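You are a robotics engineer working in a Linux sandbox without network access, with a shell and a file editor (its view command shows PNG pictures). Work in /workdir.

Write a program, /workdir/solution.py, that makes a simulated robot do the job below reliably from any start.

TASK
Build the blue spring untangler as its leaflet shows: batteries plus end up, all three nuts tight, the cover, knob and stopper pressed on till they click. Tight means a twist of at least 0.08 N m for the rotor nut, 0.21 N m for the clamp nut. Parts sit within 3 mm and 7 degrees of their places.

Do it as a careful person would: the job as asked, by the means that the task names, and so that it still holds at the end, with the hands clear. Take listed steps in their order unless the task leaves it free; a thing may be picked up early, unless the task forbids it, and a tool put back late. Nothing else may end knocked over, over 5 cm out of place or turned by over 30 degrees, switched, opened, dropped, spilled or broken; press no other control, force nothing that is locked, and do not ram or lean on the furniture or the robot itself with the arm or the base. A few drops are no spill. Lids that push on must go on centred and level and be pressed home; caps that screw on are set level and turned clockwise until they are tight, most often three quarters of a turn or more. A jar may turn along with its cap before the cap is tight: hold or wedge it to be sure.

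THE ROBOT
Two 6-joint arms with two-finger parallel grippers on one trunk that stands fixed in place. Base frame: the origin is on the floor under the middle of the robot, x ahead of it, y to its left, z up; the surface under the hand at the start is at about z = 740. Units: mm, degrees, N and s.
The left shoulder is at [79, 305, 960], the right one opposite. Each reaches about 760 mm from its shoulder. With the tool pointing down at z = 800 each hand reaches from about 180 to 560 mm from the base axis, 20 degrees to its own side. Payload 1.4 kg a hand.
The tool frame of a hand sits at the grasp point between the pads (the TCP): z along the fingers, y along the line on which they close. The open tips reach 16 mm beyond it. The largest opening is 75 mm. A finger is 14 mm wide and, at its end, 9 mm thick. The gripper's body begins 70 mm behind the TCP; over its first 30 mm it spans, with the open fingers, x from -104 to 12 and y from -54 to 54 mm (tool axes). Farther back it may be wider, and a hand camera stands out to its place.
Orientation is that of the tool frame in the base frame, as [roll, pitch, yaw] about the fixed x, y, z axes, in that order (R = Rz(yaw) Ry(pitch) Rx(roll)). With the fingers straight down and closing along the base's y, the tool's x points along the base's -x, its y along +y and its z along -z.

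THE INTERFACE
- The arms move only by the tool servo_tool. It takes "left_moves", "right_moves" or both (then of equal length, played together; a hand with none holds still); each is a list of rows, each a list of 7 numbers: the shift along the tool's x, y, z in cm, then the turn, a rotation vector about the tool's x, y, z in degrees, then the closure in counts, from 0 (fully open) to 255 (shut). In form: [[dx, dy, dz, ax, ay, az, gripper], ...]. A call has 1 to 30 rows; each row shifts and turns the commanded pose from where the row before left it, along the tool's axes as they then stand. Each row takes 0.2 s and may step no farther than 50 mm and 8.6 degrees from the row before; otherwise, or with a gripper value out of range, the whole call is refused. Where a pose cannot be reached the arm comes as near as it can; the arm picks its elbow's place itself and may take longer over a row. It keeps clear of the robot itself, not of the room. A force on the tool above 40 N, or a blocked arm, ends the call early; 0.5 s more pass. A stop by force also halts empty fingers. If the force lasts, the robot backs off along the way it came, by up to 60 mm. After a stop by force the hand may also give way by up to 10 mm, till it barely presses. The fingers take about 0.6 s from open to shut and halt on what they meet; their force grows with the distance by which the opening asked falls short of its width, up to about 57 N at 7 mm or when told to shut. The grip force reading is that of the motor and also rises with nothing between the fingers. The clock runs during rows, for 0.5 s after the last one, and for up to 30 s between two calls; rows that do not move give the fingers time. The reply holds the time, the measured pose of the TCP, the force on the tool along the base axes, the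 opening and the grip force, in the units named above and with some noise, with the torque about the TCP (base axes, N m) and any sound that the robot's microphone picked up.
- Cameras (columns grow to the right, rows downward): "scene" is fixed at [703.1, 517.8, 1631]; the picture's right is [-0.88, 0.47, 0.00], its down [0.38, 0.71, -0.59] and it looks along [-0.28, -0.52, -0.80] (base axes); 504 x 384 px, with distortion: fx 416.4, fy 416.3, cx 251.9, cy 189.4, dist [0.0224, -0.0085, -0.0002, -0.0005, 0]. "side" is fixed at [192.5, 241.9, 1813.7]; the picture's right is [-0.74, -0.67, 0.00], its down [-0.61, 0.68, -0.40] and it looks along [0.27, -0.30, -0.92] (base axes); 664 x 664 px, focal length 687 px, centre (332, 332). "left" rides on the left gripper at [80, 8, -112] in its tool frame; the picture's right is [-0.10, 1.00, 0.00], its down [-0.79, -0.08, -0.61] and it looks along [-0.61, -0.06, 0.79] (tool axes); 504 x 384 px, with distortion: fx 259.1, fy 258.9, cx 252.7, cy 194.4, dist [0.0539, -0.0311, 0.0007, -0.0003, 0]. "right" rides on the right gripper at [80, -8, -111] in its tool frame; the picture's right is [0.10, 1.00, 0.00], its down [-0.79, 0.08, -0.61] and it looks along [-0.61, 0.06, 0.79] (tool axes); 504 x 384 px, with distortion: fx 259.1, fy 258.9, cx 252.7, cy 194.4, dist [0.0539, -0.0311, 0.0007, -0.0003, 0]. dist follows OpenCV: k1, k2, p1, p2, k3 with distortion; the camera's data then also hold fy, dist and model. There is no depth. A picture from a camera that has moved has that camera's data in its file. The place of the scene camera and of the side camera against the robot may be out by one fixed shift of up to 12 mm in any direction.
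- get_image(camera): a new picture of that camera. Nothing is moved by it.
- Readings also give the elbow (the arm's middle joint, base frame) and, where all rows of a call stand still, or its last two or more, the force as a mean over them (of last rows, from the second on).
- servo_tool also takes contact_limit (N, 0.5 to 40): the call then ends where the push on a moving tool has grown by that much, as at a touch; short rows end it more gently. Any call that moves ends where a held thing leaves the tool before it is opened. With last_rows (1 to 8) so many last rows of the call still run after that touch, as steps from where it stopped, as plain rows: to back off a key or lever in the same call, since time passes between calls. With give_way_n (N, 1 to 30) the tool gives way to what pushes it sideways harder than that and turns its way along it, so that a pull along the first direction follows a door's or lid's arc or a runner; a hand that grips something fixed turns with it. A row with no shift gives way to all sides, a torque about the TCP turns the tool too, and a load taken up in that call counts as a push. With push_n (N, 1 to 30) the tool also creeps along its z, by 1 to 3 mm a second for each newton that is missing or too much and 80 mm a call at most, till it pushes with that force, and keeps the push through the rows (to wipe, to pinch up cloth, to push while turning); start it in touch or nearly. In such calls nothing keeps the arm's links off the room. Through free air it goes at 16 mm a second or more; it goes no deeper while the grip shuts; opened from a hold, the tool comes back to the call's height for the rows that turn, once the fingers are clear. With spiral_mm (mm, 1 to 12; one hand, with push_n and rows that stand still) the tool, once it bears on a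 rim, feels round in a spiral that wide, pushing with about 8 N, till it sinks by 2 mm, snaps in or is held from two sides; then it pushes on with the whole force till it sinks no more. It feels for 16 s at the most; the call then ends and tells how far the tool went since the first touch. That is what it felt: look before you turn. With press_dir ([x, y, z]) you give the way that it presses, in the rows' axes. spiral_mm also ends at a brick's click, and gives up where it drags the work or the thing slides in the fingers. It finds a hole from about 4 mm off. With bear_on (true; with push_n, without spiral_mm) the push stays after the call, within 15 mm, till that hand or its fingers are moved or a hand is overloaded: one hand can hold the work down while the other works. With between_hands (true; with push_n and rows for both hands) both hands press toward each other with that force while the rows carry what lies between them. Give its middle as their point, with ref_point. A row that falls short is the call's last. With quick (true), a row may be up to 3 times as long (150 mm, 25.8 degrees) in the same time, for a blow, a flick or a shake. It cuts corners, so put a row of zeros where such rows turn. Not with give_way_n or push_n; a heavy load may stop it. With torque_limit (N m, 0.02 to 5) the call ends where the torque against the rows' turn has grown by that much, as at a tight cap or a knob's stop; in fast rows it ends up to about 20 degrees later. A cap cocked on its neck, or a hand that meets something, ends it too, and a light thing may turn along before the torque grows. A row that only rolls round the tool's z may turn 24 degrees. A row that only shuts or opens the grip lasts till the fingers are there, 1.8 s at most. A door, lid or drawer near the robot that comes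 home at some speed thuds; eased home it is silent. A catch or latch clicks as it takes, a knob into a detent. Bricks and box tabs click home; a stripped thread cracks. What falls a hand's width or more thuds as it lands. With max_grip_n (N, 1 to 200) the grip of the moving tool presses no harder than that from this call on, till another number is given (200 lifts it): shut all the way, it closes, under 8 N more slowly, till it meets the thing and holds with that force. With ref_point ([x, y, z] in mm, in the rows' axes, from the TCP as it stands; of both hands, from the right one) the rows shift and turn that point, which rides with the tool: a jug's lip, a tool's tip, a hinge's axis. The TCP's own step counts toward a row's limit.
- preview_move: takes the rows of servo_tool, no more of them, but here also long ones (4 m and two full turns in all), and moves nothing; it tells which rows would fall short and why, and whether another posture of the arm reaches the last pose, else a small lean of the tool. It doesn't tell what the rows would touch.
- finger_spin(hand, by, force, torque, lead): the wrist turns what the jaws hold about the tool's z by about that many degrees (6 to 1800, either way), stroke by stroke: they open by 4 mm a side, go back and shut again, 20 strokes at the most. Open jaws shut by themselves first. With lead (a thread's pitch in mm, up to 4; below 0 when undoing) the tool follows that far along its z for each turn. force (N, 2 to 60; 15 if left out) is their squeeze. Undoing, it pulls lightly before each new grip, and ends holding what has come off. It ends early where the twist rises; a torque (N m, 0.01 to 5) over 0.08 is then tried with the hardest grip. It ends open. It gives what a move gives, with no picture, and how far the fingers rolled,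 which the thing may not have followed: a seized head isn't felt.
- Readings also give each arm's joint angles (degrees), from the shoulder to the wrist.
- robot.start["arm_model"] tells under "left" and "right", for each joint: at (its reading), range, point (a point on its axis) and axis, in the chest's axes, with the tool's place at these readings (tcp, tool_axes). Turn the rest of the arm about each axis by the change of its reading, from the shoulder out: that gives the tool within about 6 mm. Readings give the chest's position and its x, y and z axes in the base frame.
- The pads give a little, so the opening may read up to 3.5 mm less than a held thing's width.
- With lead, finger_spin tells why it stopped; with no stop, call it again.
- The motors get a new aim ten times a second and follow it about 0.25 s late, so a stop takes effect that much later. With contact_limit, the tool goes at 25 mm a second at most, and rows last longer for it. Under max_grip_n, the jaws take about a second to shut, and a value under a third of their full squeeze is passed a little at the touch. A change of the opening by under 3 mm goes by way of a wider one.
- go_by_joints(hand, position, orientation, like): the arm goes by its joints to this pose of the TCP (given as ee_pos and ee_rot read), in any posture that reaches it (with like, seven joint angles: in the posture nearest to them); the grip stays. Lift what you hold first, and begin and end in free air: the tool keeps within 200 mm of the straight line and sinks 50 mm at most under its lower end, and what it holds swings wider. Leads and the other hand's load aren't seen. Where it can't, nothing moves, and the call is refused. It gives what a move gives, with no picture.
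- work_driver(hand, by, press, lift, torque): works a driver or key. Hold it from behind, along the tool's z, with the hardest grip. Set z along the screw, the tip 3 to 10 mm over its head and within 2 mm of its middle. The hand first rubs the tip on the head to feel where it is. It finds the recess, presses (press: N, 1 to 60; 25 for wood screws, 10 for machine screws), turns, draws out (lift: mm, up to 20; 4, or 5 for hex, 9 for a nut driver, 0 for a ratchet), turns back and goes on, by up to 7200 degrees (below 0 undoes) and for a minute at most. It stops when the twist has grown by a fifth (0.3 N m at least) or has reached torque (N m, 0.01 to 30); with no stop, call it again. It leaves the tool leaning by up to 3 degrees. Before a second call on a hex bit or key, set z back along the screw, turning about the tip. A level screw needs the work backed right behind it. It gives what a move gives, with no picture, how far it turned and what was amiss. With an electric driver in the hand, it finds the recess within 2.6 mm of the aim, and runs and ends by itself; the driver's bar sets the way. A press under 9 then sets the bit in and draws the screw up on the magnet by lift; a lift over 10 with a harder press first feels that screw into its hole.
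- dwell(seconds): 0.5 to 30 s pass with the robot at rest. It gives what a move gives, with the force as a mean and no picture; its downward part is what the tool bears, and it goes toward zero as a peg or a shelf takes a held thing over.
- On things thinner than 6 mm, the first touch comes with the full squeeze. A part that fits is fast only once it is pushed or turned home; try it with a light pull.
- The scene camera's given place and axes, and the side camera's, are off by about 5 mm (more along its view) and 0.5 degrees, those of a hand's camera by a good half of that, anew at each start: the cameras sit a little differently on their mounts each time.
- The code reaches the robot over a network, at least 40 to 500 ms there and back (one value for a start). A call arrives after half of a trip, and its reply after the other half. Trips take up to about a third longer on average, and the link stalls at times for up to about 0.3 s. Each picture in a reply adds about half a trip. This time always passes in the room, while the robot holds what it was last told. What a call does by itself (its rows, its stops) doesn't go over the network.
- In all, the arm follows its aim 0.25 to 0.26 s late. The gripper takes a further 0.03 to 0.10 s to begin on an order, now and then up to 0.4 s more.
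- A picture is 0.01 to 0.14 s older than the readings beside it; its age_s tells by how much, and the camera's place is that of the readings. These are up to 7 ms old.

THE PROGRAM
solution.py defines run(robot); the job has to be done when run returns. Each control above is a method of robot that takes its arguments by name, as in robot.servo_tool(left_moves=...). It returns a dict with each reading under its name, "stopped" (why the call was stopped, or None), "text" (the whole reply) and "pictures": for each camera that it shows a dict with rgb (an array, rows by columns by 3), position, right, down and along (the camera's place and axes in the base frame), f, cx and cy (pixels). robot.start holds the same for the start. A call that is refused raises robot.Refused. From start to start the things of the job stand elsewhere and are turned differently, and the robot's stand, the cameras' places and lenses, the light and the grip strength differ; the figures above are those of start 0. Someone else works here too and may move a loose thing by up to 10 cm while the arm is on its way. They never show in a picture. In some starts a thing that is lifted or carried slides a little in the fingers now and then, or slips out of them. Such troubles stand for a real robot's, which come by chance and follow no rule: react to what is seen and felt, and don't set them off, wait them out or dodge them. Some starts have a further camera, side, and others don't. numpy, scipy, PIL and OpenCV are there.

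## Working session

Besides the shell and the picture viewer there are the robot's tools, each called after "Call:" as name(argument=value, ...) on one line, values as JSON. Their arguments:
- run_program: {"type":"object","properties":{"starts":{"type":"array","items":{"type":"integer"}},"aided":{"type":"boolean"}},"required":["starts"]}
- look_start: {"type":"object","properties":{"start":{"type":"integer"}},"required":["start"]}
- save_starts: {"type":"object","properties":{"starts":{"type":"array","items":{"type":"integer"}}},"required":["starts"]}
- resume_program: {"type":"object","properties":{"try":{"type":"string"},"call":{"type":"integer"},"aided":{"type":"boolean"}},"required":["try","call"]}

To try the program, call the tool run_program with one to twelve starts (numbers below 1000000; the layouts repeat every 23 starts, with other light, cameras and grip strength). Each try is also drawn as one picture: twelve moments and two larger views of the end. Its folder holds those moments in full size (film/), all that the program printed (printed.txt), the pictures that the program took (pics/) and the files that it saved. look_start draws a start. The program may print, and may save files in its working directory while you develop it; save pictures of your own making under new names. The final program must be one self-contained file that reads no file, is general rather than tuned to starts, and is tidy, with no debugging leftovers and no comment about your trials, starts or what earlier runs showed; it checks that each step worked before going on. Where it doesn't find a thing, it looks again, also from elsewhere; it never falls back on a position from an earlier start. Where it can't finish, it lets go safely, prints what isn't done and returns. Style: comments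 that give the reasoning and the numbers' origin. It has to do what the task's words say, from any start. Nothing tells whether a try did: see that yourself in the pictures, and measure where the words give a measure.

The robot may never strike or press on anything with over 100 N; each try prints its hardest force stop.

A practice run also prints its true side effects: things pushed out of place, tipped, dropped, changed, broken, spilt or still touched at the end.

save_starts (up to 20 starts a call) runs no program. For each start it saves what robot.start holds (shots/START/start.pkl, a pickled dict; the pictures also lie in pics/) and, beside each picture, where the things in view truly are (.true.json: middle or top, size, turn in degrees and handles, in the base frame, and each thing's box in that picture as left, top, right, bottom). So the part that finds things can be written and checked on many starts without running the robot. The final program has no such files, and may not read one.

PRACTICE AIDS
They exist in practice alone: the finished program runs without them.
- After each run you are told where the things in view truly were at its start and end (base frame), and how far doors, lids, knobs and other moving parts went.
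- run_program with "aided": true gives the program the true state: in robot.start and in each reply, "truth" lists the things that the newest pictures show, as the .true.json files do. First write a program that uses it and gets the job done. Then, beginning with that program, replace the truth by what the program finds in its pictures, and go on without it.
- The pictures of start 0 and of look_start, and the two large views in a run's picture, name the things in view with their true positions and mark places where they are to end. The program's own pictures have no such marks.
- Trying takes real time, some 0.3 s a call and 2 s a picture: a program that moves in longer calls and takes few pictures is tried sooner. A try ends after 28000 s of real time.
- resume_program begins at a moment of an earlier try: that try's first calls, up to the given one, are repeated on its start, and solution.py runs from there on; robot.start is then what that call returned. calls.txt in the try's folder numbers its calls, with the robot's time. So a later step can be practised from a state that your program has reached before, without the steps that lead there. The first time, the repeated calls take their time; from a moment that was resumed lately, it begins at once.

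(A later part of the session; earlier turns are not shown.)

```bash
cd /workdir && cat -n src/6_workshop.py
```

```text
     1	
     2	
     3	# ---------------------------------------------------------------- looking and getting about
     4	
     5	MARGIN = 30.0  # kept in free air, where an arm trails its aim and sags by up to a centimetre
     6	
     7	
     8	def union(meshes):
     9	    return sum(meshes[1:], meshes[0])
    10	
    11	
    12	class Workshop(Bench):
    13	    """The bench with the two arms: pictures that correct the belief, and ways through the air.
    14	
    15	    focus is the part that the belief follows; holder is the arm that has it, if any. fallen lists the kinds of
    16	    which one has been dropped: only such a part is ever taken to lie upside down. aimed is the tool pose at
    17	    which a hand was last sent to work.
    18	    """
    19	
    20	    LEVEL = pose([[0, 0, 1], [1, 0, 0], [0, 1, 0]], 0)  # a hand's camera hangs upside down
    21	
    22	    def __init__(self, robot):
    23	        belief = Belief('base', 'part', *[(hand, what) for hand in ('left', 'right') for what in ('offsets', 'mount', 'play')])
    24	        super().__init__(belief, [Arm(robot, belief, hand, self.listen) for hand in ('left', 'right')])
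    25	        self.robot, self.focus, self.holder, self.offset, self.aimed = robot, None, None, np.eye(4), np.eye(4)
    26	        self.surveyed, self.base_seen, self.in_sight, self.fallen = False, False, False, []
    27	
    28	    def listen(self, reply, near):
    29	        """A snap is the nearest part that could click doing so; a pop is the nearest that had clicked coming loose."""
    30	        for sound in re.findall('snap|pop', str(reply.get('heard'))):
    31	            steps = [step for step in self.steps if step.click and step.home == (sound == 'pop')]
    32	            if sound == 'snap':
    33	                steps = [step for step in steps if step.part or self.focus and self.focus.kind is step.kind]
    34	            if steps:
    35	                min(steps, key=lambda step: norm(self.world(step.seat)[:3, 3] - near)).home = sound == 'snap'
    36	
    37	    def other(self, arm):
    38	        return self.arms[arm is self.arms[0]]
    39	
    40	    def attend(self, part, mm, degrees):
    41	        """Follow a part that rests somewhere, known this well along and about the base's axes."""
    42	        middle = shift(*part.middle())
    43	        self.focus, self.holder, self.offset = part, None, inv(middle) @ part.T
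    44	        turns = part.kind.fold or lean(part.T) % 170 > 10
    45	        self.belief.reset('part', middle, spread(mm, degrees * np.array([1, 1, 1 if turns else 0.01])))
    46	
    47	    def anchor(self, q=None):
    48	        return (self.holder.tool(q) if self.holder else self.belief['base']) @ self.belief['part'] @ self.offset
    49	
    50	    def placed(self):
    51	        """The pose of the part in focus in the base's frame, brought up to date."""
    52	        self.focus.T = inv(self.belief.base()) @ self.anchor().T
    53	        return self.focus.T
    54	
    55	    def built(self):
    56	        return union([BASE] + [part.kind.mesh.at(part.T) for part in self.parts if part.fitted and part is not self.focus])
    57	
    58	    def loose(self, *without):
    59	        if self.focus:
    60	            self.placed()
    61	        return [part.kind.mesh.at(self.world(part.T)) for part in self.parts
    62	                if part not in without and (not part.fitted or part is self.focus)]
    63	
    64	    def observe(self, view, mesh, anchor, others, least=0.5):
    65	        """Fit a mesh, whose pose anchor() estimates, among the other meshes; learn from the fit if it is good."""
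    66	        def predict():
    67	            return view.arm.camera(view.q).inv() @ anchor()
    68	
    69	        expected, scene = predict().T, Scene(union(others).at(inv(view.arm.camera(view.q).T)))
    70	        doubt = self.belief.doubt(predict()) + spread(0.25, 0.15)
    71	        corners = mesh.V[::1 + len(mesh.V) // 12]
    72	        moved = [view.pixel(move(expected @ twist(x), corners)) for x in np.vstack([np.zeros(6), np.linalg.cholesky(doubt).T])]
    73	        pixels = np.median(norm(norm(np.array(moved[1:]) - moved[0]).T))
    74	        starts = [expected]
    75	        if pixels > 4:
    76	            reach = int(min(3 * pixels, 80))
    77	            starts += [best_shift(view, mesh, Rz(roll) @ expected, reach, scene) for roll in ((-4, 0, 4) if pixels > 12 else (0,))]
    78	        sigmas = (4, 3, 2, 1.5, 1, 0.7) if pixels > 4 else (3, 2, 1.2, 0.7) if pixels > 1.8 else (2, 1.4, 1, 0.7)
    79	        step = 3.0 if len(mesh.V) > 600 else 2.0
    80	        fit = max((Fit(view, mesh, expected, doubt, scene, start, sigmas, step) for start in starts), key=lambda fit: fit.proof)
    81	        fit.good = fit.share >= least and fit.count >= 20
    82	        if fit.good:
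    83	            self.belief.learn(predict, fit, doubt)
    84	            view.T = view.arm.camera(view.q).T
    85	        return fit
    86	
    87	    def second_guess(self, name, doubt, observe):
    88	        """Fit again with this much more doubt about a thing that may have slid; the doubt stays only if the fit is good."""
    89	        known = self.belief.P.copy()
    90	        self.belief.blur(name, doubt)
    91	        fit = observe()
    92	        self.belief.P = self.belief.P if fit.good else known
    93	        return fit
    94	
    95	    def see_base(self, view):
    96	        """Where the base does not fit, it may have slid; that is believed only if it then fits much better."""
    97	        def observe(least):
    98	            return self.observe(view, self.built(), lambda: self.belief['base'], others, least)
    99	
   100	        before, others = self.belief.base(), self.loose() + [arm.mesh() for arm in self.arms]
   101	        fit = observe(0.45 if self.surveyed else 0.5)
   102	        if self.surveyed and not fit.good and fit.count > 200:
   103	            fit = self.second_guess('base', spread((6, 6, 0), (0, 0, 3)), lambda: observe(max(fit.share + 0.12, 0.5)))
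   104	        if self.surveyed:
   105	            self.rebase(before)
   106	        return fit
   107	
   108	    def see_focus(self, view, least=0.55):
   109	        others = self.loose(self.focus) + [self.built().at(self.belief.base())] + [arm.mesh() for arm in self.arms]
   110	        fit = self.observe(view, self.focus.kind.mesh, self.anchor, others, least)
   111	        self.placed()
   112	        return fit
   113	
   114	    def see_fingers(self, view):
   115	        arm = view.arm
   116	        return self.observe(view, fingers(arm.width), arm.tool, [PALM.at(arm.tool().T)])
   117	
   118	    def look(self, arm, least=0.55):
   119	        """A picture of the part in focus; whether that was where it should be, or had only slid in the fingers.
   120	
   121	        Among the leaflet's print, two thirds of a small part's edges can be found by chance; a slide must do better.
   122	        """
   123	        view = arm.view()
   124	        self.base_seen = self.see_base(view).good
   125	        fit = self.see_focus(view, least)
   126	        self.in_sight = fit.count >= 20
   127	        if self.holder and self.in_sight and fit.share < 0.65:
   128	            return self.second_guess('part', spread((5, 0.2, 5), (0.5, 6, 0.5)),
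   129	                                     lambda: self.see_focus(view, max(fit.share + 0.2, 0.69))).good or fit.good
   130	        return fit.good
   131	
   132	    def cargo(self, arm, q):
   133	        """Points of the arm at the reading q, with what it holds."""
   134	        if arm is not self.holder:
   135	            return arm.points(q)
   136	        return np.vstack([arm.points(q), move(self.anchor(q).T, self.focus.kind.points[::4])])
   137	
   138	    def clearance(self, arm, *postures):
   139	        """A function of the arm's reading: its distance from the room, and from the other arm in those postures.
   140	
   141	        The other arm counts 35 mm larger, since the robot keeps a distance of its own. While a part is missing,
   142	        it might stand anywhere.
   143	        """
   144	        floor = TABLE + max((kind.height for kind in self.missing()), default=0)
   145	        room = cKDTree(self.obstacles(self.focus if self.holder else None))
   146	        mates = [cKDTree(self.cargo(self.other(arm), q)) for q in postures if np.isfinite(q).all()]
   147	
   148	        def gap(q):
   149	            P = self.cargo(arm, q)
   150	            return min([P[:, 2].min() - floor, room.query(P, distance_upper_bound=70)[0].min()]
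   151	                       + [mate.query(P, distance_upper_bound=105)[0].min() - 35 for mate in mates])
   152	
   153	        return gap
   154	
   155	    def way_up(self, arm, q, margin=MARGIN):
   156	        """Readings from q straight up until the hand is that far from all things, or else to where it is farthest."""
   157	        gap, T = self.clearance(arm), arm.tool(q).T
   158	        way, gaps = [q], [gap(q)]
   159	        for higher in arm.joints(np.array([up(z) @ T for z in range(10, 200, 10)])):
   160	            if gaps[-1] >= margin or np.isinf(strain(higher)):
   161	                break
   162	            way.append(higher)
   163	            gaps.append(gap(higher))
   164	        return way[:1 + np.argmax(gaps + 0.3 * np.arange(len(gaps)))]
   165	
   166	    def route(self, arm, start, goal, margin, tries=0):
   167	        """Postures through which to go, as low as keeps the margin, and the share of the margin that they keep.
   168	
   169	        Where an end has less room than that, the way need only gain room as it leaves it. If no plain way
   170	        will do, the corners of the best are shaken at random, so many times.
   171	        """
   172	        def raised(q, level):
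   173	            while forward(arm.side, q)[2, 3] < level and q[1] > -40:
   174	                q = np.minimum(q + [0, -2, 0, 2, 0, 0], np.maximum(HIGHEST - 5, q))
   175	            return q
   176	
   177	        def better(best, via):
   178	            corners, kept = [start, *via, goal], 1
   179	            way = [np.linspace(a, b, 2 + int((np.abs(b - a) / [1.5, 1.5, 2.5, 4, 4, 8]).max()))[1:] for a, b in zip(corners, corners[1:])]
   180	            for q in rng.permutation(np.vstack(way)):
   181	                kept = min(kept, gap(q) / min(margin, *(at_ends + 2 * np.maximum(np.abs(q - ends).max(1) - 2.5, 0))))
   182	                if kept <= best[0]:
   183	                    return best
   184	            return kept, via
   185	
   186	        gap, ends, best = self.clearance(arm, self.other(arm).q), np.array([start, goal]), (-np.inf, [])
   187	        at_ends, rng = np.array([np.clip(gap(q), 3, margin) * 0.9 for q in ends]), np.random.default_rng(0)
   188	        tucked = [np.array([q[0], -5, 105, 55, q[4] / 2, q[5]]) for q in ends]
   189	        for middle in ([], tucked):
   190	            for level in (0, 830, 880, 930, 980, 1040):
   191	                best = best if best[0] >= 1 else better(best, [raised(start, level), *middle, raised(goal, level)])
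   192	        for _ in range(tries):
   193	            if best[0] < 0.9:
   194	                via = best[1] + rng.normal(0, 9, (len(best[1]), 6)) * (rng.random((len(best[1]), 1)) < 0.5)
   195	                best = better(best, list(via)) if np.isfinite(strain(via)).all() else best
   196	        return best[0], [q for before, q in zip([start] + best[1], best[1]) if min(norm(q - before), norm(q - goal)) > 0.1]
   197	
   198	    def travel(self, arm, goal, then=None, margin=MARGIN, within=None):
   199	        """Go to the reading goal, first straight up out of any tight place, and with a pause at each corner.
   200	
   201	        The other arm makes room if it is in the way, there or at the reading then.
   202	        """
   203	        if not np.isfinite(goal).all():
   204	            raise Setback('out of reach')
   205	        mate, out = self.other(arm), self.way_up(arm, arm.q, margin)
   206	        near = cKDTree(mate.points())
   207	        crowded = min(near.query(self.cargo(arm, q))[0].min() for q in (goal, goal if then is None else then)) < 60
   208	        kept, via = (0, []) if crowded else self.route(arm, out[-1], goal, margin)
   209	        if kept < 0.9:
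   210	            if mate is not self.holder:
   211	                self.park(mate)
   212	            kept, via = self.route(arm, out[-1], goal, margin, 300)
   213	        if kept < 0.6:
   214	            self.failed.append(arm.tool(goal if then is None else then).T)
   215	            raise Setback('no free way')
   216	        way = arm.shaken([q + arm.sag for q in out], [0] + [1.4] * len(out))[1:]
   217	        way += [q for corner in out[1:][-1:] + via for q in (corner, corner)]
   218	        pace = 0.75 if arm is self.holder else 1.0
   219	        if within:
   220	            arm.settle(goal, within, way, pace)
   221	        else:
   222	            arm.send(way + [goal, goal], pace)
   223	
   224	    def come_over(self, arm, T, height=RISE):
   225	        """Go to at least this height over the tool pose T, and higher until there is room all round; returns how high."""
   226	        if not np.isfinite(arm.joints(up(height) @ T)).all():
   227	            raise Setback('out of reach')
   228	        self.aimed, way = T, self.way_up(arm, arm.joints(up(height) @ T))
   229	        self.travel(arm, way[-1], arm.joints(T), within=4)
   230	        return height + 10 * (len(way) - 1)
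   231	
   232	    def withdraw(self, arm):
   233	        """Straight up, until there is room all round, or as far as the arm reaches."""
   234	        way = arm.joints(np.array([up(z) @ arm.tool().T for z in np.linspace(0, RISE, 9)]))
   235	        way = [arm.q] + list(way[np.isfinite(way).all(1)][1:])
   236	        way += self.way_up(arm, way[-1])[1:]
   237	        arm.settle(way[-1], 5, arm.shaken(way[1:], [1.4] * (len(way) - 2)))
   238	
   239	    @staticmethod
   240	    def parking(arm):
   241	        return np.array([45 * arm.side, -10, 100, 60, 0, 0])
   242	
   243	    def park(self, arm):
   244	        goal = self.parking(arm)
   245	        if np.abs(arm.q - goal).max() > 5:
   246	            out = self.way_up(arm, arm.q)
   247	            via = out[-1:] + self.route(arm, out[-1], goal, MARGIN, 300)[1]
   248	            arm.send(arm.shaken(out, [1.4] * len(out))[1:] + [q for corner in via for q in (corner, corner)] + [goal])
   249	
   250	    def vantage(self, arm, points, elevations, distances, unlike=(), postures=(), margin=MARGIN, worst=np.inf):
   251	        """The cost and the reading of the best place from which to see the points (world).
   252	
   253	        It should look along none of the directions unlike, and keep clear of the other arm in those postures.
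   254	        The points are put 22 degrees off the camera's axis, in the middle of what the fingers leave free.
   255	        """
   256	        target = points.mean(0)
   257	        azimuth, elevation, distance, roll = (x.ravel() for x in np.meshgrid(
   258	            bearing(target - shoulder(arm.side)) + np.arange(-120, 121, 15), elevations, distances, (-45, -20, 0, 20, 45)))
   259	        sight = Rz(azimuth) @ Ry(elevation)
   260	        cameras = sight @ self.LEVEL @ Rz(roll) @ Rx(-22)
   261	        cameras[:, :3, 3] = target - distance[:, None] * sight[:, :3, 0]
   262	        tools = cameras @ inv(arm.lens)
   263	        q = arm.joints(tools)
   264	        cost = strain(q) + (distance / 120) ** 2 + np.abs(elevation - elevations[0]) / 15 + self.wariness(tools)
   265	        cost += np.nan_to_num(np.abs(q - arm.q)).sum(1) / 200
   266	        for direction in unlike:
   267	            cost += 5 * (sight[:, :3, 0] @ unit(direction)) ** 4
   268	        for x in postures:
   269	            cost[cKDTree(self.cargo(self.other(arm), x)).query(tools[:, :3, 3])[0] < margin + 50] = np.inf
   270	        gap, best = self.clearance(arm, *postures), (worst, None)
   271	        things = union([self.built().at(self.belief.base())] + self.loose(self.focus) + [self.other(arm).mesh(x) for x in postures[:1]])
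   272	        for k in np.argsort(cost)[:250]:
   273	            if cost[k] >= best[0]:
   274	                break
   275	            room = gap(q[k])
   276	            if room >= margin:
   277	                P = move(inv(cameras[k]), points)
   278	                hidden = np.mean((1 - Scene(things.at(inv(cameras[k]))).cast(P)[1]) * P[:, 2] > 3)
   279	                total = cost[k] + 8 * hidden + max(1 - (room - margin) / 15, 0)
   280	                best = (total, q[k]) if total < best[0] else best
   281	        return best
   282	
   283	    def spot_base(self, picture):
   284	        """The base's pose from a fixed camera, or None: the largest patches of its blue, then the shape's edges."""
   285	        view, fits = View(picture), []
   286	        hue, saturation, _ = cv2.split(cv2.cvtColor(view.rgb, cv2.COLOR_RGB2HSV))
   287	        blue = cv2.morphologyEx(((hue > 95) & (hue < 112) & (saturation > 70)).astype(np.uint8), cv2.MORPH_OPEN, np.ones((5, 5)))
   288	        _, _, stats, centres = cv2.connectedComponentsWithStats(blue)
   289	        mesh = self.built()
   290	        for k in 1 + np.argsort(-stats[1:, 4])[:2]:
   291	            for yaw in (0, -10, 10, -20, 20, -30, 30):
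   292	                middle = view.on_plane(centres[k], TABLE + 30)[0]
   293	                T = inv(view.T) @ shift(*middle[:2], TABLE) @ Rz(yaw) @ shift(33, -28, 0)
   294	                fits.append(Fit(view, mesh, T, spread((30, 30, 5), (0.5, 0.5, 8)), None,
   295	                                best_shift(view, mesh, T, 12), (2, 1.2, 1, 0.7), 2.0))
   296	        fit = max(fits, key=lambda fit: fit.proof, default=None)
   297	        if fit and fit.share > 0.52:
   298	            T = view.T @ fit.T
   299	            return shift(*T[:2, 3], TABLE) @ Rz(bearing(T[:, 0]))
   300	        return None
   301	
   302	    def find_base(self):
   303	        """To within 15 mm, which is how well the fixed cameras' places are known; if need be with the arms drawn back."""
   304	        pictures = self.robot.start['pictures']
   305	        T = self.spot_base(pictures['scene'])
   306	        for arm in self.arms if T is None else ():
   307	            arm.send([np.array([arm.q[0], -10, 100, 60, 0, 0]), self.parking(arm)])
   308	        for camera in ('scene', 'side'):
   309	            if T is None and camera in pictures:
   310	                T = self.spot_base(self.robot.get_image(camera=camera)['pictures'][camera])
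   311	        if T is None:
   312	            raise Hopeless('the base is not to be seen')
   313	        self.belief.reset('base', T, spread((15, 15, 0), (0, 0, 2)))
   314	
   315	    def calibrate(self, arm, prepare):
   316	        """Pictures of the base from several sides, and of the fingers at several openings, tell the arm's errors.
   317	
   318	        Until the first of them the hand may be 40 mm off, so it keeps well away.
   319	        """
   320	        points, sights, good = move(self.belief.base(), BASE.points(40)), [], []
   321	        for opening, elevations in zip((75, 20, 48, 75, 30, 75, 60), ((55,), (35,), (60,), (40,)) * 2):
   322	            margin = MARGIN if good else 65
   323	            arm.opening = opening
   324	            q = self.vantage(arm, points, elevations + (45,), (270, 330, 400), sights, margin=margin)[1]
   325	            self.travel(arm, q, margin=margin)
   326	            view = arm.view()
   327	            self.see_fingers(view)
   328	            good += [prepare(view)] if self.see_base(view).good else []
   329	            sights.append(points.mean(0) - view.T[:3, 3])
   330	            if len(good) == 4:
   331	                return good[1:]
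   332	        raise Setback(f'the {arm.hand} camera does not make out the base')
```

```bash
cd /workdir && cat -n src/5_planner.py
```

```text
     1	
     2	
     3	# ---------------------------------------------------------------- what goes where
     4	
     5	class Step:
     6	    """One part's place. depth: how far it goes down from where it first could catch on something.
     7	
     8	    on: the step whose part carries this one. click: it is pressed home. pitch and torque: it is screwed down.
     9	    beside: it comes down this far beside its seat (along x), where it would graze a taller part.
    10	    part is what has been let go in the seat. home: it has clicked, or a nut has been run down; tight comes last.
    11	    """
    12	
    13	    def __init__(self, kind, x, y, z, depth, on=None, click=False, pitch=0.0, torque=0.0, beside=0.0):
    14	        self.kind, self.seat, self.depth, self.beside = kind, shift(x, y, z), depth, beside
    15	        self.on, self.click, self.pitch, self.torque = on, click, pitch, torque
    16	        self.part, self.home, self.tight = None, not (pitch or click), not pitch
    17	
    18	    def done(self):
    19	        return bool(self.part and self.part.fitted and self.home)
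    20	
    21	    def has(self, part):
    22	        """Whether the part is in this seat, rightly or not."""
    23	        return part.kind is self.kind and norm((part.T - self.seat)[:3, 3] * [1, 1, 0.4]) < 10
    24	
    25	
    26	def leaflet_steps():
    27	    """In the leaflet's order; of two like parts the farther goes first, so that the nearer doesn't hide its place."""
    28	    rotor, plate = Step(ROTOR, 0, 0, HOUSING + 9.9, 8.9), Step(PLATE, 0, 0, HOUSING + 59.6, 26.4)
    29	    hopper = Step(HOPPER, 0, 0, HOUSING + 60.7, 7.8, plate)
    30	    return [*[Step(CELL, CELLS[0] + x, CELLS[1], DECK, 32.7) for x in (16, -16)],
    31	            Step(DIAL, *KNOB, 29, 8.9, click=True), Step(COVER, *CELLS, 35.6, 7.1, click=True),
    32	            Step(SPACER, 0, 0, HOUSING, 18.8), rotor, Step(ROTOR_NUT, 0, 0, HOUSING + 18.8, 12.1, pitch=1, torque=0.08),
    33	            *[Step(PEG, 0, y, HOUSING + 18.8, 6.9, rotor) for y in (SOCKET, -SOCKET)],
    34	            Step(BIN, CUP, 0, DECK + 1, 3.8), Step(DRUM, 0, 0, HOUSING, 18.8), Step(SLIDE, CHUTE, 0, HOUSING, 7.3, beside=-4), plate,
    35	            *[Step(CLAMP_NUT, 0, y, HOUSING + 68.5, 17.5, pitch=1.25, torque=0.21) for y in (POST, -POST)],
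    36	            hopper, Step(STOPPER, 0, 0, HOUSING + 96.7, 6, hopper, click=True)]
    37	
    38	
    39	class Part:
    40	    """A part as last seen; T is its pose in the frame of the untangler's base."""
    41	
    42	    def __init__(self, kind, T):
    43	        self.kind, self.T, self.fitted = kind, T, False
    44	
    45	    def points(self):
    46	        return move(self.T, self.kind.points)
    47	
    48	    def middle(self):
    49	        return move(self.T, self.kind.middle)
    50	
    51	    def gap(self, other):
    52	        return cKDTree(self.points()).query(other.points())[0].min()
    53	
    54	    def poses(self):
    55	        """Either end of a lying peg may become its top."""
    56	        return [self.T] + [self.T @ up(PEG.height) @ OVER] * (self.kind is PEG and lean(self.T) > 10)
    57	
    58	
    59	# ---------------------------------------------------------------- grips
    60	# A grip is a heading about the part's z and an angle about the line on which the fingers close (0: from
    61	# straight above). The steps are finer near the steepest angles at which the hand still clears the table.
    62	
    63	ANGLES = np.r_[-180:-50:10, -50:-30:4, -30:40:5, 40:66:3, 70:80:5, 80:180:10]
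    64	RISE = 45.0  # a hand comes straight down this far: more than the deepest seat and the tallest part above a grip
    65	
    66	
    67	def holds(kind, angle, rest):
    68	    """Tool poses on a part at this angle, the longest hold first, and what each costs.
    69	
    70	    The tips stay above the kind's floor, and 2 mm over the table that the part lies on in the pose rest;
    71	    for a part as thin as a peg they brush it.
    72	    Of like holds, the one in the middle of the fingertip keeps the rest of the hand farthest off.
    73	    """
    74	    R = Ry(-angle) @ DOWN
    75	    x, z = np.meshgrid(np.arange(-18, 18.1), np.arange(kind.zone[0] - 15, kind.zone[1] + 15))
    76	    at = np.c_[x.ravel(), np.zeros(x.size), z.ravel()]
    77	    tips = at[:, None] + move(R, [(7, 0, 16), (-7, 0, 16)])
    78	    low = 0.2 if kind.radius < 5 else 2
    79	    at = at[(move(rest, tips)[..., 2].min(1) >= low) & ((tips[..., 2].min(1) >= kind.floor) | (abs(angle) > 35 and lean(rest) > 10))]
    80	    on_pad = (np.linspace(*kind.zone, 12)[:, None] * [0, 0, 1] - at[:, None]) @ R[:3, :3]
    81	    inside = np.minimum(7 - np.abs(on_pad[..., 0]), np.minimum(16 - on_pad[..., 2], on_pad[..., 2] + 6))
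    82	    hold = np.clip(inside / 4, 0, 1).mean(1) * np.ptp(kind.zone)
    83	    order = np.argsort(0.05 * norm(on_pad.mean(1) - [0, 0, 10]) - hold)[:(hold > 1.5).sum()]
    84	    G = np.tile(R, (len(order), 1, 1))
    85	    G[:, :3, 3] = at[order]
    86	    return G, 6 / np.maximum(hold[order], 1)
    87	
    88	
    89	class Grips:
    90	    """Every grip that a part offers as it lies: the fingers must close nearly level.
    91	
    92	    G is the tool's pose on the held part and reach its pose before the fingers close. They differ only for
    93	    the makeshift grips, which are drawn at random: off centre, with the tips alone, or askew so that the
    94	    closing fingers turn the part into line.
    95	    """
    96	
    97	    known = {}
    98	
    99	    def __init__(self, kind, T, makeshift=False):
   100	        rest, rows, rng = kind.resting(pose(T[:3, :3], 0)), [], np.random.default_rng(0)
   101	        for heading, width in kind.widths.items():
   102	            if abs((rest @ Rz(heading))[2, 1]) > 0.08 + 0.05 * (kind is SLIDE):
   103	                continue
   104	            for k in np.flatnonzero((rest @ Rz(heading) @ Ry(-ANGLES))[:, 2, 2] > 0.15):
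   105	                over = Rz(heading) @ shift(-math.copysign(kind.wall, ANGLES[k]) * (heading % 180 > 0), 0, 0)
   106	                key = kind.name, k, tuple(np.round((rest @ over)[2] * [10, 10, 10, 1]))
   107	                if key not in self.known:
   108	                    self.known[key] = holds(kind, ANGLES[k], rest @ over)
   109	                if len(self.known[key][1]):
   110	                    rows.append((over, heading * 100 + k, width, *self.known[key]))
   111	        grips = [(over @ G[0],) * 2 + (key, width, width, cost[0]) for over, key, width, G, cost in rows]
   112	        for _ in range(4000 * makeshift * bool(rows)):
   113	            over, _, width, G, cost = rows[rng.integers(len(rows))]
   114	            i, (along, yaw, roll) = int(len(cost) * rng.random() ** 2), rng.uniform(-1, 1, 3)
   115	            held = over @ shift(along * kind.flat, 0, 0) @ G[i]
   116	            yaw *= 5 if len(kind.widths) > 6 and lean(T) < 10 else 30
   117	            roll *= 20 * (kind.radius < 15) * rng.integers(2)
   118	            pivot = pose(np.c_[np.cross(held[:3, 1], rest[2, :3]), held[:3, 1], rest[2, :3]], move(held, [0, 0, 9]))
   119	            skew = pivot @ Rz(yaw) @ Rx(roll) @ np.linalg.inv(pivot)
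   120	            askew = math.radians(math.hypot(yaw * (abs(yaw) > 5 or len(kind.widths) <= 6), roll))
   121	            grips.append((held, skew @ held, 0, width, (width + 18 * math.sin(askew)) / math.cos(askew),
   122	                          2 + cost[i] + 12 * askew + along ** 2))
   123	        grips = grips or [(np.eye(4), np.eye(4), 0, 0, 0, np.inf)]
   124	        self.G, self.reach, self.key, self.width, self.span, self.cost = (np.array(c) for c in zip(*grips))
   125	
   126	    def only(self, rows):
   127	        other = copy.copy(self)
   128	        other.__dict__ = {name: column[rows] for name, column in vars(self).items()}
   129	        return other
   130	
   131	
   132	class Site:
   133	    """What each grip G costs an arm with the part at each of the poses; the way is checked only when asked.
   134	
   135	    Pairs of a pose and a grip with the same key put the hand in the same place.
   136	    """
   137	
   138	    def __init__(self, arm, kind, poses, G, widths, obstacles, keys=None):
   139	        self.arm, self.kind, self.poses = arm, kind, np.reshape(poses, (-1, 4, 4))
   140	        self.obstacles = obstacles[cKDTree(self.poses[:, :3, 3]).query(obstacles, distance_upper_bound=240)[0] < 240]
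   141	        shape = len(self.poses), len(G)
   142	        _, first, slot = np.unique(np.arange(np.prod(shape)) if keys is None else keys, True, True)
   143	        self.pose, grip = np.unravel_index(first, shape)
   144	        self.slot, self.width, self.tools = slot.reshape(shape), widths[grip], self.poses[self.pose] @ G[grip]
   145	        height = self.tools[:, 2]
   146	        body = (height[:, :3] @ HAND_CORNERS.T).min(1) + height[:, 3]
   147	        tips = 16 * height[:, 2] - np.abs(height[:, 0]) * 7 - np.abs(height[:, 1]) * (self.width / 2 + 12) + height[:, 3]
   148	        self.opening, self.lowest = np.full(len(first), np.nan), np.minimum(body, tips)
   149	        self.cost = np.where((body < TABLE + 3) | (tips < TABLE - 0.5), np.inf, crowding((body - TABLE) / 3))
   150	        # at 10 degrees of tilt a push straight down puts no moment on the soft wrist
   151	        self.cost += ((np.degrees(np.arcsin(-height[:, 0])) - 10) / 30) ** 2
   152	        k = np.flatnonzero(np.isfinite(self.cost))
   153	        self.cost[k] += np.maximum(*(strain(arm.joints(up(z) @ self.tools[k])) for z in (0, RISE)))
   154	
   155	    def check(self, k):
   156	        """Choose the opening that leaves most room on the way straight down, and add the cost of what it leaves."""
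   157	        to_tool, width = inv(self.tools[k]), self.width[k]
   158	        way = np.array([0, 9, 22, RISE])[:, None, None] * [0, 0, 1]
   159	        own = (move(self.poses[self.pose[k]], self.kind.points) - way).reshape(-1, 3)
   160	        best, self.opening[k] = 0, 0
   161	        if width < 69 and hand_gap(move(to_tool, own), width + 4, width + 4) > 0.2:
   162	            P = (self.obstacles[self.obstacles[:, 2] > self.lowest[k] - 8] - way).reshape(-1, 3)
   163	            P = move(to_tool, P[P[:, 2] > self.lowest[k] - 8])
   164	            for play in (8, 5, 3, 2):
   165	                opening = min(width + 2 * play, 74)
   166	                room = min(hand_gap(P, width, opening), play)
   167	                if room > best:
   168	                    best, self.opening[k] = room, opening
   169	                if room >= play - 1 or room + play < 2.5:
   170	                    break
   171	        self.cost[k] += crowding(best) if best > 0.5 else np.inf
   172	
   173	    def cheapest(self, extra, count=1):
   174	        """The grips that cost least here, with what each costs besides."""
   175	        while True:
   176	            total = self.cost[self.slot[0]] + extra
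   177	            rows = [k for k in np.argsort(total)[:count] if total[k] < 60]
   178	            fresh = [k for k in self.slot[0, rows] if np.isnan(self.opening[k])]
   179	            if not fresh:
   180	                return rows, total[rows]
   181	            for k in fresh:
   182	                self.check(k)
   183	
   184	
   185	def crowding(room):
   186	    """Cost of passing this close (mm); the hand's place is good to about 1.5 mm."""
   187	    return (np.maximum(5.5 - room, 0) / 1.5) ** 2 + 10 * np.maximum(1.8 - room, 0) ** 2
   188	
   189	
   190	class Carry:
   191	    """The cheapest way for one arm to take a part from one site to another; cost is infinite if there is none."""
   192	
   193	    def __init__(self, grips, start, end, worst, extra=0.0):
   194	        self.cost, self.arm = np.inf, start.arm
   195	        while True:
   196	            total = grips.cost + start.cost[start.slot] + end.cost[end.slot] + extra
   197	            k, grip = np.unravel_index(np.argmin(total), total.shape)
   198	            a, b = start.slot[0, grip], end.slot[k, grip]
   199	            if not total[k, grip] < worst:
   200	                return
   201	            if np.isnan(start.opening[a]):
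   202	                start.check(a)
   203	            elif np.isnan(end.opening[b]):
   204	                end.check(b)
   205	            else:
   206	                break
   207	        self.cost, self.G, self.reach, self.width = total[k, grip], grips.G[grip], grips.reach[grip], grips.width[grip]
   208	        self.start, self.end, self.opening, self.release = start.poses[0], end.poses[k], start.opening[a], end.opening[b]
   209	
   210	
   211	def symmetries(kind):
   212	    return np.arange(0, 360, 360 // kind.fold if kind.fold else 10)
   213	
   214	
   215	class Bench:
   216	    """Everything on the table, and the search for ways to move the parts about on it.
   217	
   218	    All is kept in the frame of the untangler's base. That is loose; room is where this frame lay at first.
   219	    """
   220	
   221	    HULL, STORES, SHEET, ROBOT = BASE.points(3.5), FURNITURE.points(7), LEAFLET.points(9), KEEP_OFF.points(12)
   222	    DIRECT = 9  # a dearer carry is worth setting the part down on the way
   223	
   224	    def __init__(self, belief, arms):
   225	        self.belief, self.arms, self.parts, self.steps = belief, arms, [], leaflet_steps()
   226	        self.room, self.leaflet, self.failed = np.eye(4), LEAFLET_PLACE, []
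   227	
   228	    def world(self, T):
   229	        return self.belief.base() @ T
   230	
   231	    def rebase(self, before):
   232	        """The base has left the pose before; what is not fixed to it has stayed where it was."""
   233	        back = inv(self.belief.base()) @ before
   234	        self.room, self.leaflet = back @ self.room, back @ self.leaflet
   235	        for part in self.parts:
   236	            part.T = part.T if part.fitted else back @ part.T
   237	
   238	    def missing(self):
   239	        kinds = [step.kind for step in self.steps]
   240	        return [kind for kind in dict.fromkeys(kinds) if kinds.count(kind) > sum(part.kind is kind for part in self.parts)]
   241	
   242	    def obstacles(self, *without, parts=None, hull=HULL):
   243	        clouds = [hull, move(self.room, self.STORES), move(self.leaflet @ shift(-3, 0, 0), self.SHEET)]
   244	        clouds += [part.points() for part in (self.parts if parts is None else parts) if part not in without]
   245	        return np.vstack([move(self.belief.base(), np.vstack(clouds)), self.ROBOT])
   246	
   247	    def seat(self, step):
   248	        """A seat that another part provides goes with that part as it was seen to lie, level."""
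   249	        if not step.on or not step.on.part:
   250	            return step.seat
   251	        T = step.on.part.T
   252	        yaw = wrap(bearing(T[:, 0]), 180) if step.on.kind.fold else 0
   253	        return shift(*T[:2, 3], 0) @ Rz(yaw) @ step.seat
   254	
   255	    def wariness(self, tools):
   256	        """Tool poses like those at which something went wrong cost more."""
   257	        return sum(6 * np.exp(-norm((tools - tool)[:, :3].reshape(-1, 12) * ([3, 3, 3, 0.05] * 3))) for tool in self.failed)
   258	
   259	    def wary(self, sites):
   260	        for site in sites:
   261	            site.cost += self.wariness(site.tools)
   262	        return sites
   263	
   264	    def sites(self, part, T, grips, obstacles):
   265	        """For each arm, the site where the part is taken up."""
   266	        return self.wary([Site(arm, part.kind, self.world(T), grips.reach, grips.span, obstacles) for arm in self.arms])
   267	
   268	    def ends(self, kind, T, grips, obstacles, turns):
   269	        keys = (turns[:, None] * 100 + grips.key) % 36000
   270	        return self.wary([Site(arm, kind, self.world(T) @ Rz(turns), grips.G, grips.width, obstacles, keys) for arm in self.arms])
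   271	
   272	    @staticmethod
   273	    def carry(grips, starts, ends, worst):
   274	        best = None
   275	        for start, end in zip(starts, ends):
   276	            way = Carry(grips, start, end, worst)
   277	            if way.cost < worst:
   278	                best, worst = way, way.cost
   279	        return best
   280	
   281	    def taking(self, part, obstacles):
   282	        """What it costs at best to take the part up where it lies."""
   283	        grips = Grips(part.kind, part.T)
   284	        return min(min(site.cheapest(grips.cost)[1], default=np.inf) for site in self.sites(part, part.T, grips, obstacles))
   285	
   286	    def spots(self, part, obstacles):
   287	        """Free places on the table: the easiest, and the easiest for the left arm, the right, and both."""
   288	        x, y = np.meshgrid(np.arange(BENCH[0] + 30, 120, 12), np.arange(BENCH[2] + 50, BENCH[3] - 50, 12))
   289	        grid = move(self.room, np.c_[x.ravel(), y.ravel(), np.zeros(x.size)])
   290	        room = cKDTree(obstacles[:, :2]).query(move(self.belief.base(), grid)[:, :2])[0] - part.kind.radius
   291	        reach = np.array([norm(move(self.belief.base(), grid)[:, :2] - shoulder(arm.side)[:2]) for arm in self.arms])
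   292	        cost = (np.maximum(45 - room, 0) / 10) ** 2 + np.where((room < 12) | (norm(grid - part.T[:3, 3]) < 5), np.inf, 0)
   293	        found = []
   294	        for distance in (reach.min(0), *reach, reach.max(0)):
   295	            k = np.argmin(cost + ((distance - 390) / 60) ** 2)
   296	            if np.isfinite(cost[k]):
   297	                found.append(shift(*grid[k]))
   298	                cost[norm(grid - grid[k]) < 40] = np.inf
   299	        return found
   300	
   301	    def pedestal(self, part):
   302	        """The top of the closed battery cover: from there a small part can be taken with the hand nearly level,
   303	        which on the table its camera forbids, and only so does a hand from afar get between the posts."""
   304	        free = part.kind.radius < 25 and lean(part.T) < 10 and norm(part.T[:2, 3] - CELLS) > 20
   305	        return [shift(-5, 8, COVER.height) @ step.seat for step in self.steps if free and step.kind is COVER and step.part]
   306	
   307	    def detour(self, part, T, seat, obstacles, worst):
   308	        """The first carry of the best way that stands the part on a free spot and goes on from there to the seat."""
   309	        kind, best, stands = part.kind, None, [np.eye(4)]
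   310	        grips, standing = Grips(kind, T), Grips(kind, np.eye(4))
   311	        starts, seats = self.sites(part, T, grips, obstacles), self.ends(kind, seat, standing, obstacles, symmetries(kind))
   312	        if lean(T) > 10:
   313	            # the hand can't tilt through quite a right angle, but a part let go leaning by 7 degrees stands up
   314	            stands.append(kind.resting(twist(np.r_[0, 0, 0, unit(np.cross(T[2, :3], [0, 0, 1])) * math.radians(7)])))
   315	        for spot in self.spots(part, obstacles) + self.pedestal(part):
   316	            there = self.sites(Part(kind, spot), spot, standing, obstacles) if kind.fold == 0 else None
   317	            for stand in stands:
   318	                turns = symmetries(kind) if lean(stand) < 1 else np.array([0])
   319	                for yaw in (0,) if len(turns) > 6 else range(0, 360 // len(turns), 20):
   320	                    then = spot @ Rz(yaw)
   321	                    onward = self.carry(standing, there or self.sites(Part(kind, then), then, standing, obstacles),
   322	                                        seats, worst - 1)
   323	                    first = onward and self.carry(grips, starts, self.ends(kind, then @ stand, grips, obstacles, turns),
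   324	                                                  worst - onward.cost)
   325	                    if first:
   326	                        best, worst = first, first.cost + onward.cost
   327	            if worst < 7:
   328	                break
   329	        return best
   330	
   331	    def aside(self, part, obstacles, *keep_free):
   332	        """A carry to an easy spot by whatever grip is to be had; the part stays lying as it lies.
   333	
   334	        One that lies on its side is laid so that the hand can come at it from both ends.
   335	        """
   336	        best, worst, spots = None, 60, self.spots(part, np.vstack([obstacles, *keep_free]))
   337	        for T in part.poses() if spots else ():
   338	            rest, grips = part.kind.resting(pose(T[:3, :3], 0)), Grips(part.kind, T, makeshift=True)
   339	            poses = np.array([self.world(spot) @ Rz(yaw) @ rest for spot in spots for yaw in range(0, 360, 15)])
   340	            for k, start in enumerate(self.sites(part, T, grips, obstacles)):
   341	                few = grips.only(start.cheapest(grips.cost, 8)[0])
   342	                if len(few.G):
   343	                    out = unit(poses[:, :2, 3] - shoulder(start.arm.side)[:2])
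   344	                    way = Carry(few, self.sites(part, T, few, obstacles)[k],
   345	                                Site(start.arm, part.kind, poses, few.G, few.width, obstacles), worst,
   346	                                4 * ((poses[:, :2, 2] * out).sum(1)[:, None] - 0.4 * (lean(rest) > 10)) ** 2)
   347	                    if way.cost < worst:
   348	                        best, worst = way, way.cost
   349	        return best
   350	
   351	    def burden(self, part):
   352	        """A loose part that stands on this one or hangs over it."""
   353	        mine = part.points()
   354	        for other in self.parts:
   355	            if other is not part and not other.fitted and norm(other.T[:2, 3] - part.T[:2, 3]) < 100:
   356	                gap = other.points()[::2, None] - mine[::2]
   357	                if np.any((norm(gap[..., :2]) < 2.5) & (gap[..., 2] > 0)) and other.middle()[2] > part.middle()[2] + 6:
   358	                    return other
   359	        return None
   360	
   361	    def plan(self, part, step):
   362	        """The next carry on the way to this step: the part to carry, the carry, and whether it ends in the seat."""
   363	        kind, obstacles, seat, above = part.kind, self.obstacles(part), self.seat(step), self.burden(part)
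   364	        if above:
   365	            return above, self.aside(above, self.obstacles(above)), False
   366	        ways = []
   367	        for T in part.poses():
   368	            grips = Grips(kind, T)
   369	            direct = self.carry(grips, self.sites(part, T, grips, obstacles),
   370	                                self.ends(kind, seat, grips, obstacles, symmetries(kind)), 45)
   371	            if direct and direct.cost < self.DIRECT:
   372	                return part, direct, True
   373	            first = self.detour(part, T, seat, obstacles, direct.cost - 3 if direct else 45)
   374	            ways += [(first.cost, part, first, False)] if first else [(direct.cost, part, direct, True)] if direct else []
   375	        if not ways or self.taking(part, obstacles) > 14:
   376	            # it is hard to get at: a makeshift grip may do better, above all once a neighbour is out of the way
   377	            for other in [part] + [other for other in self.parts if other is not part and not other.fitted and part.gap(other) < 60]:
   378	                freed = self.aside(part, self.obstacles(part, other))
   379	                way = freed and (freed if other is part else self.aside(other, self.obstacles(other)))
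   380	                ways += [(freed.cost + 4 + (other is not part) * (2 + way.cost / 2), other, way, False)] if way else []
   381	        return min(ways, key=lambda way: way[0], default=(0, part, None, False))[1:]
   382	
   383	    def swing(self, step):
   384	        """For turning a nut: the arm, the grip, the opening, and the headings of a stroke, clockwise."""
   385	        seat, obstacles, grips, best = self.seat(step), self.obstacles(step.part), Grips(step.kind, np.eye(4)), (np.inf,)
   386	        grips, turns = grips.only(grips.key < 100), np.arange(0, 360, 5)
   387	        for arm in self.arms:
   388	            site, = self.wary([Site(arm, step.kind, self.world(seat) @ Rz(turns), grips.G, grips.width, obstacles)])
   389	            for span in (120, 90, 70, 60, 50, 40, 30):
   390	                while True:
   391	                    windows = site.slot[(np.arange(72)[:, None] + np.arange(span // 5 + 1)) % 72]
   392	                    total = site.cost[windows].max(1) + grips.cost + 300 / span  # short strokes take time
   393	                    first, grip = np.unravel_index(np.argmin(total), total.shape)
   394	                    fresh = [k for k in windows[first, :, grip] if np.isnan(site.opening[k])]
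   395	                    if not fresh or not total[first, grip] < best[0]:
   396	                        break
   397	                    site.check(fresh[len(fresh) // 2])
   398	                if total[first, grip] < best[0]:
   399	                    best = (total[first, grip], arm, grips.G[grip], site.opening[windows[first, :, grip]].min(),
   400	                            turns[first] + np.linspace(span, 0, 1 + math.ceil(span / 7.6)))
   401	        if best[0] == np.inf:
   402	            raise Setback(f'no way to turn the {step.kind.name}')
   403	        return best[1:]
   404	
   405	    def shut_in(self):
   406	        """A loose part between the base and the leaflet, where the posts keep every hand from it."""
   407	        for part in self.parts:
   408	            if not part.fitted and part.T[0, 3] > 40 and abs(part.T[1, 3]) < 120 and not any(step.has(part) for step in self.steps):
   409	                if self.taking(part, self.obstacles(parts=[other for other in self.parts if other.fitted])) > 11:
   410	                    return part
   411	        return None
   412	
   413	    def slide(self, part):
   414	        """The best shift of the base to free such a part, the space that it sweeps, and the parts that stand in that.
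   415	
   416	        It ends 38 mm from where it stood at first, toward the robot, which keeps it within 5 cm of its place.
   417	        """
   418	        plans = []
   419	        for heading in range(130, 211, 20):
   420	            way = move(self.room @ Rz(heading), [38, 0, 0]) * [1, 1, 0]
   421	            swept = np.vstack([self.HULL + way / 2, self.HULL + way])
   422	            near = cKDTree(swept[:, :2])
   423	            hit = [other for other in self.parts if not other.fitted and other is not part and near.query(other.points()[:, :2])[0].min() < 10]
   424	            plans.append((self.taking(part, self.obstacles(parts=[], hull=self.HULL + way)) + 5 * len(hit), way, swept, hit))
   425	        return min(plans, key=lambda plan: plan[0])[1:]
   426	
   427	    def hauling(self, way):
   428	        """The carry that takes the base by its handle along this way."""
   429	        grips, rest = Grips(HANDLE, np.eye(4)), self.HULL[(np.abs(self.HULL - HANDLE_PLACE[:3, 3]).max(1) > 29) | (self.HULL[:, 2] < DECK + 1)]
   430	        starts = self.sites(Part(HANDLE, HANDLE_PLACE), HANDLE_PLACE, grips, self.obstacles(hull=rest))
   431	        ends = self.ends(HANDLE, shift(*way) @ HANDLE_PLACE, grips, self.obstacles(hull=rest + way), np.array([0]))
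   432	        return self.carry(grips, starts, ends, 45)
   433	
   434	    def hemmed_in(self):
   435	        """A loose part that would be much harder to take once the steps before its own are done."""
   436	        built, loose = [], [part for part in self.parts if not part.fitted]
   437	        for step in self.steps:
   438	            for part in loose if not step.part else ():
   439	                if part.kind is step.kind and norm(part.T[:2, 3]) < 200:
   440	                    if self.taking(part, self.obstacles(parts=built)) > self.taking(part, self.obstacles(part)) + 5:
   441	                        return part
   442	            built.append(step.part or Part(step.kind, step.seat))
   443	        return None
```

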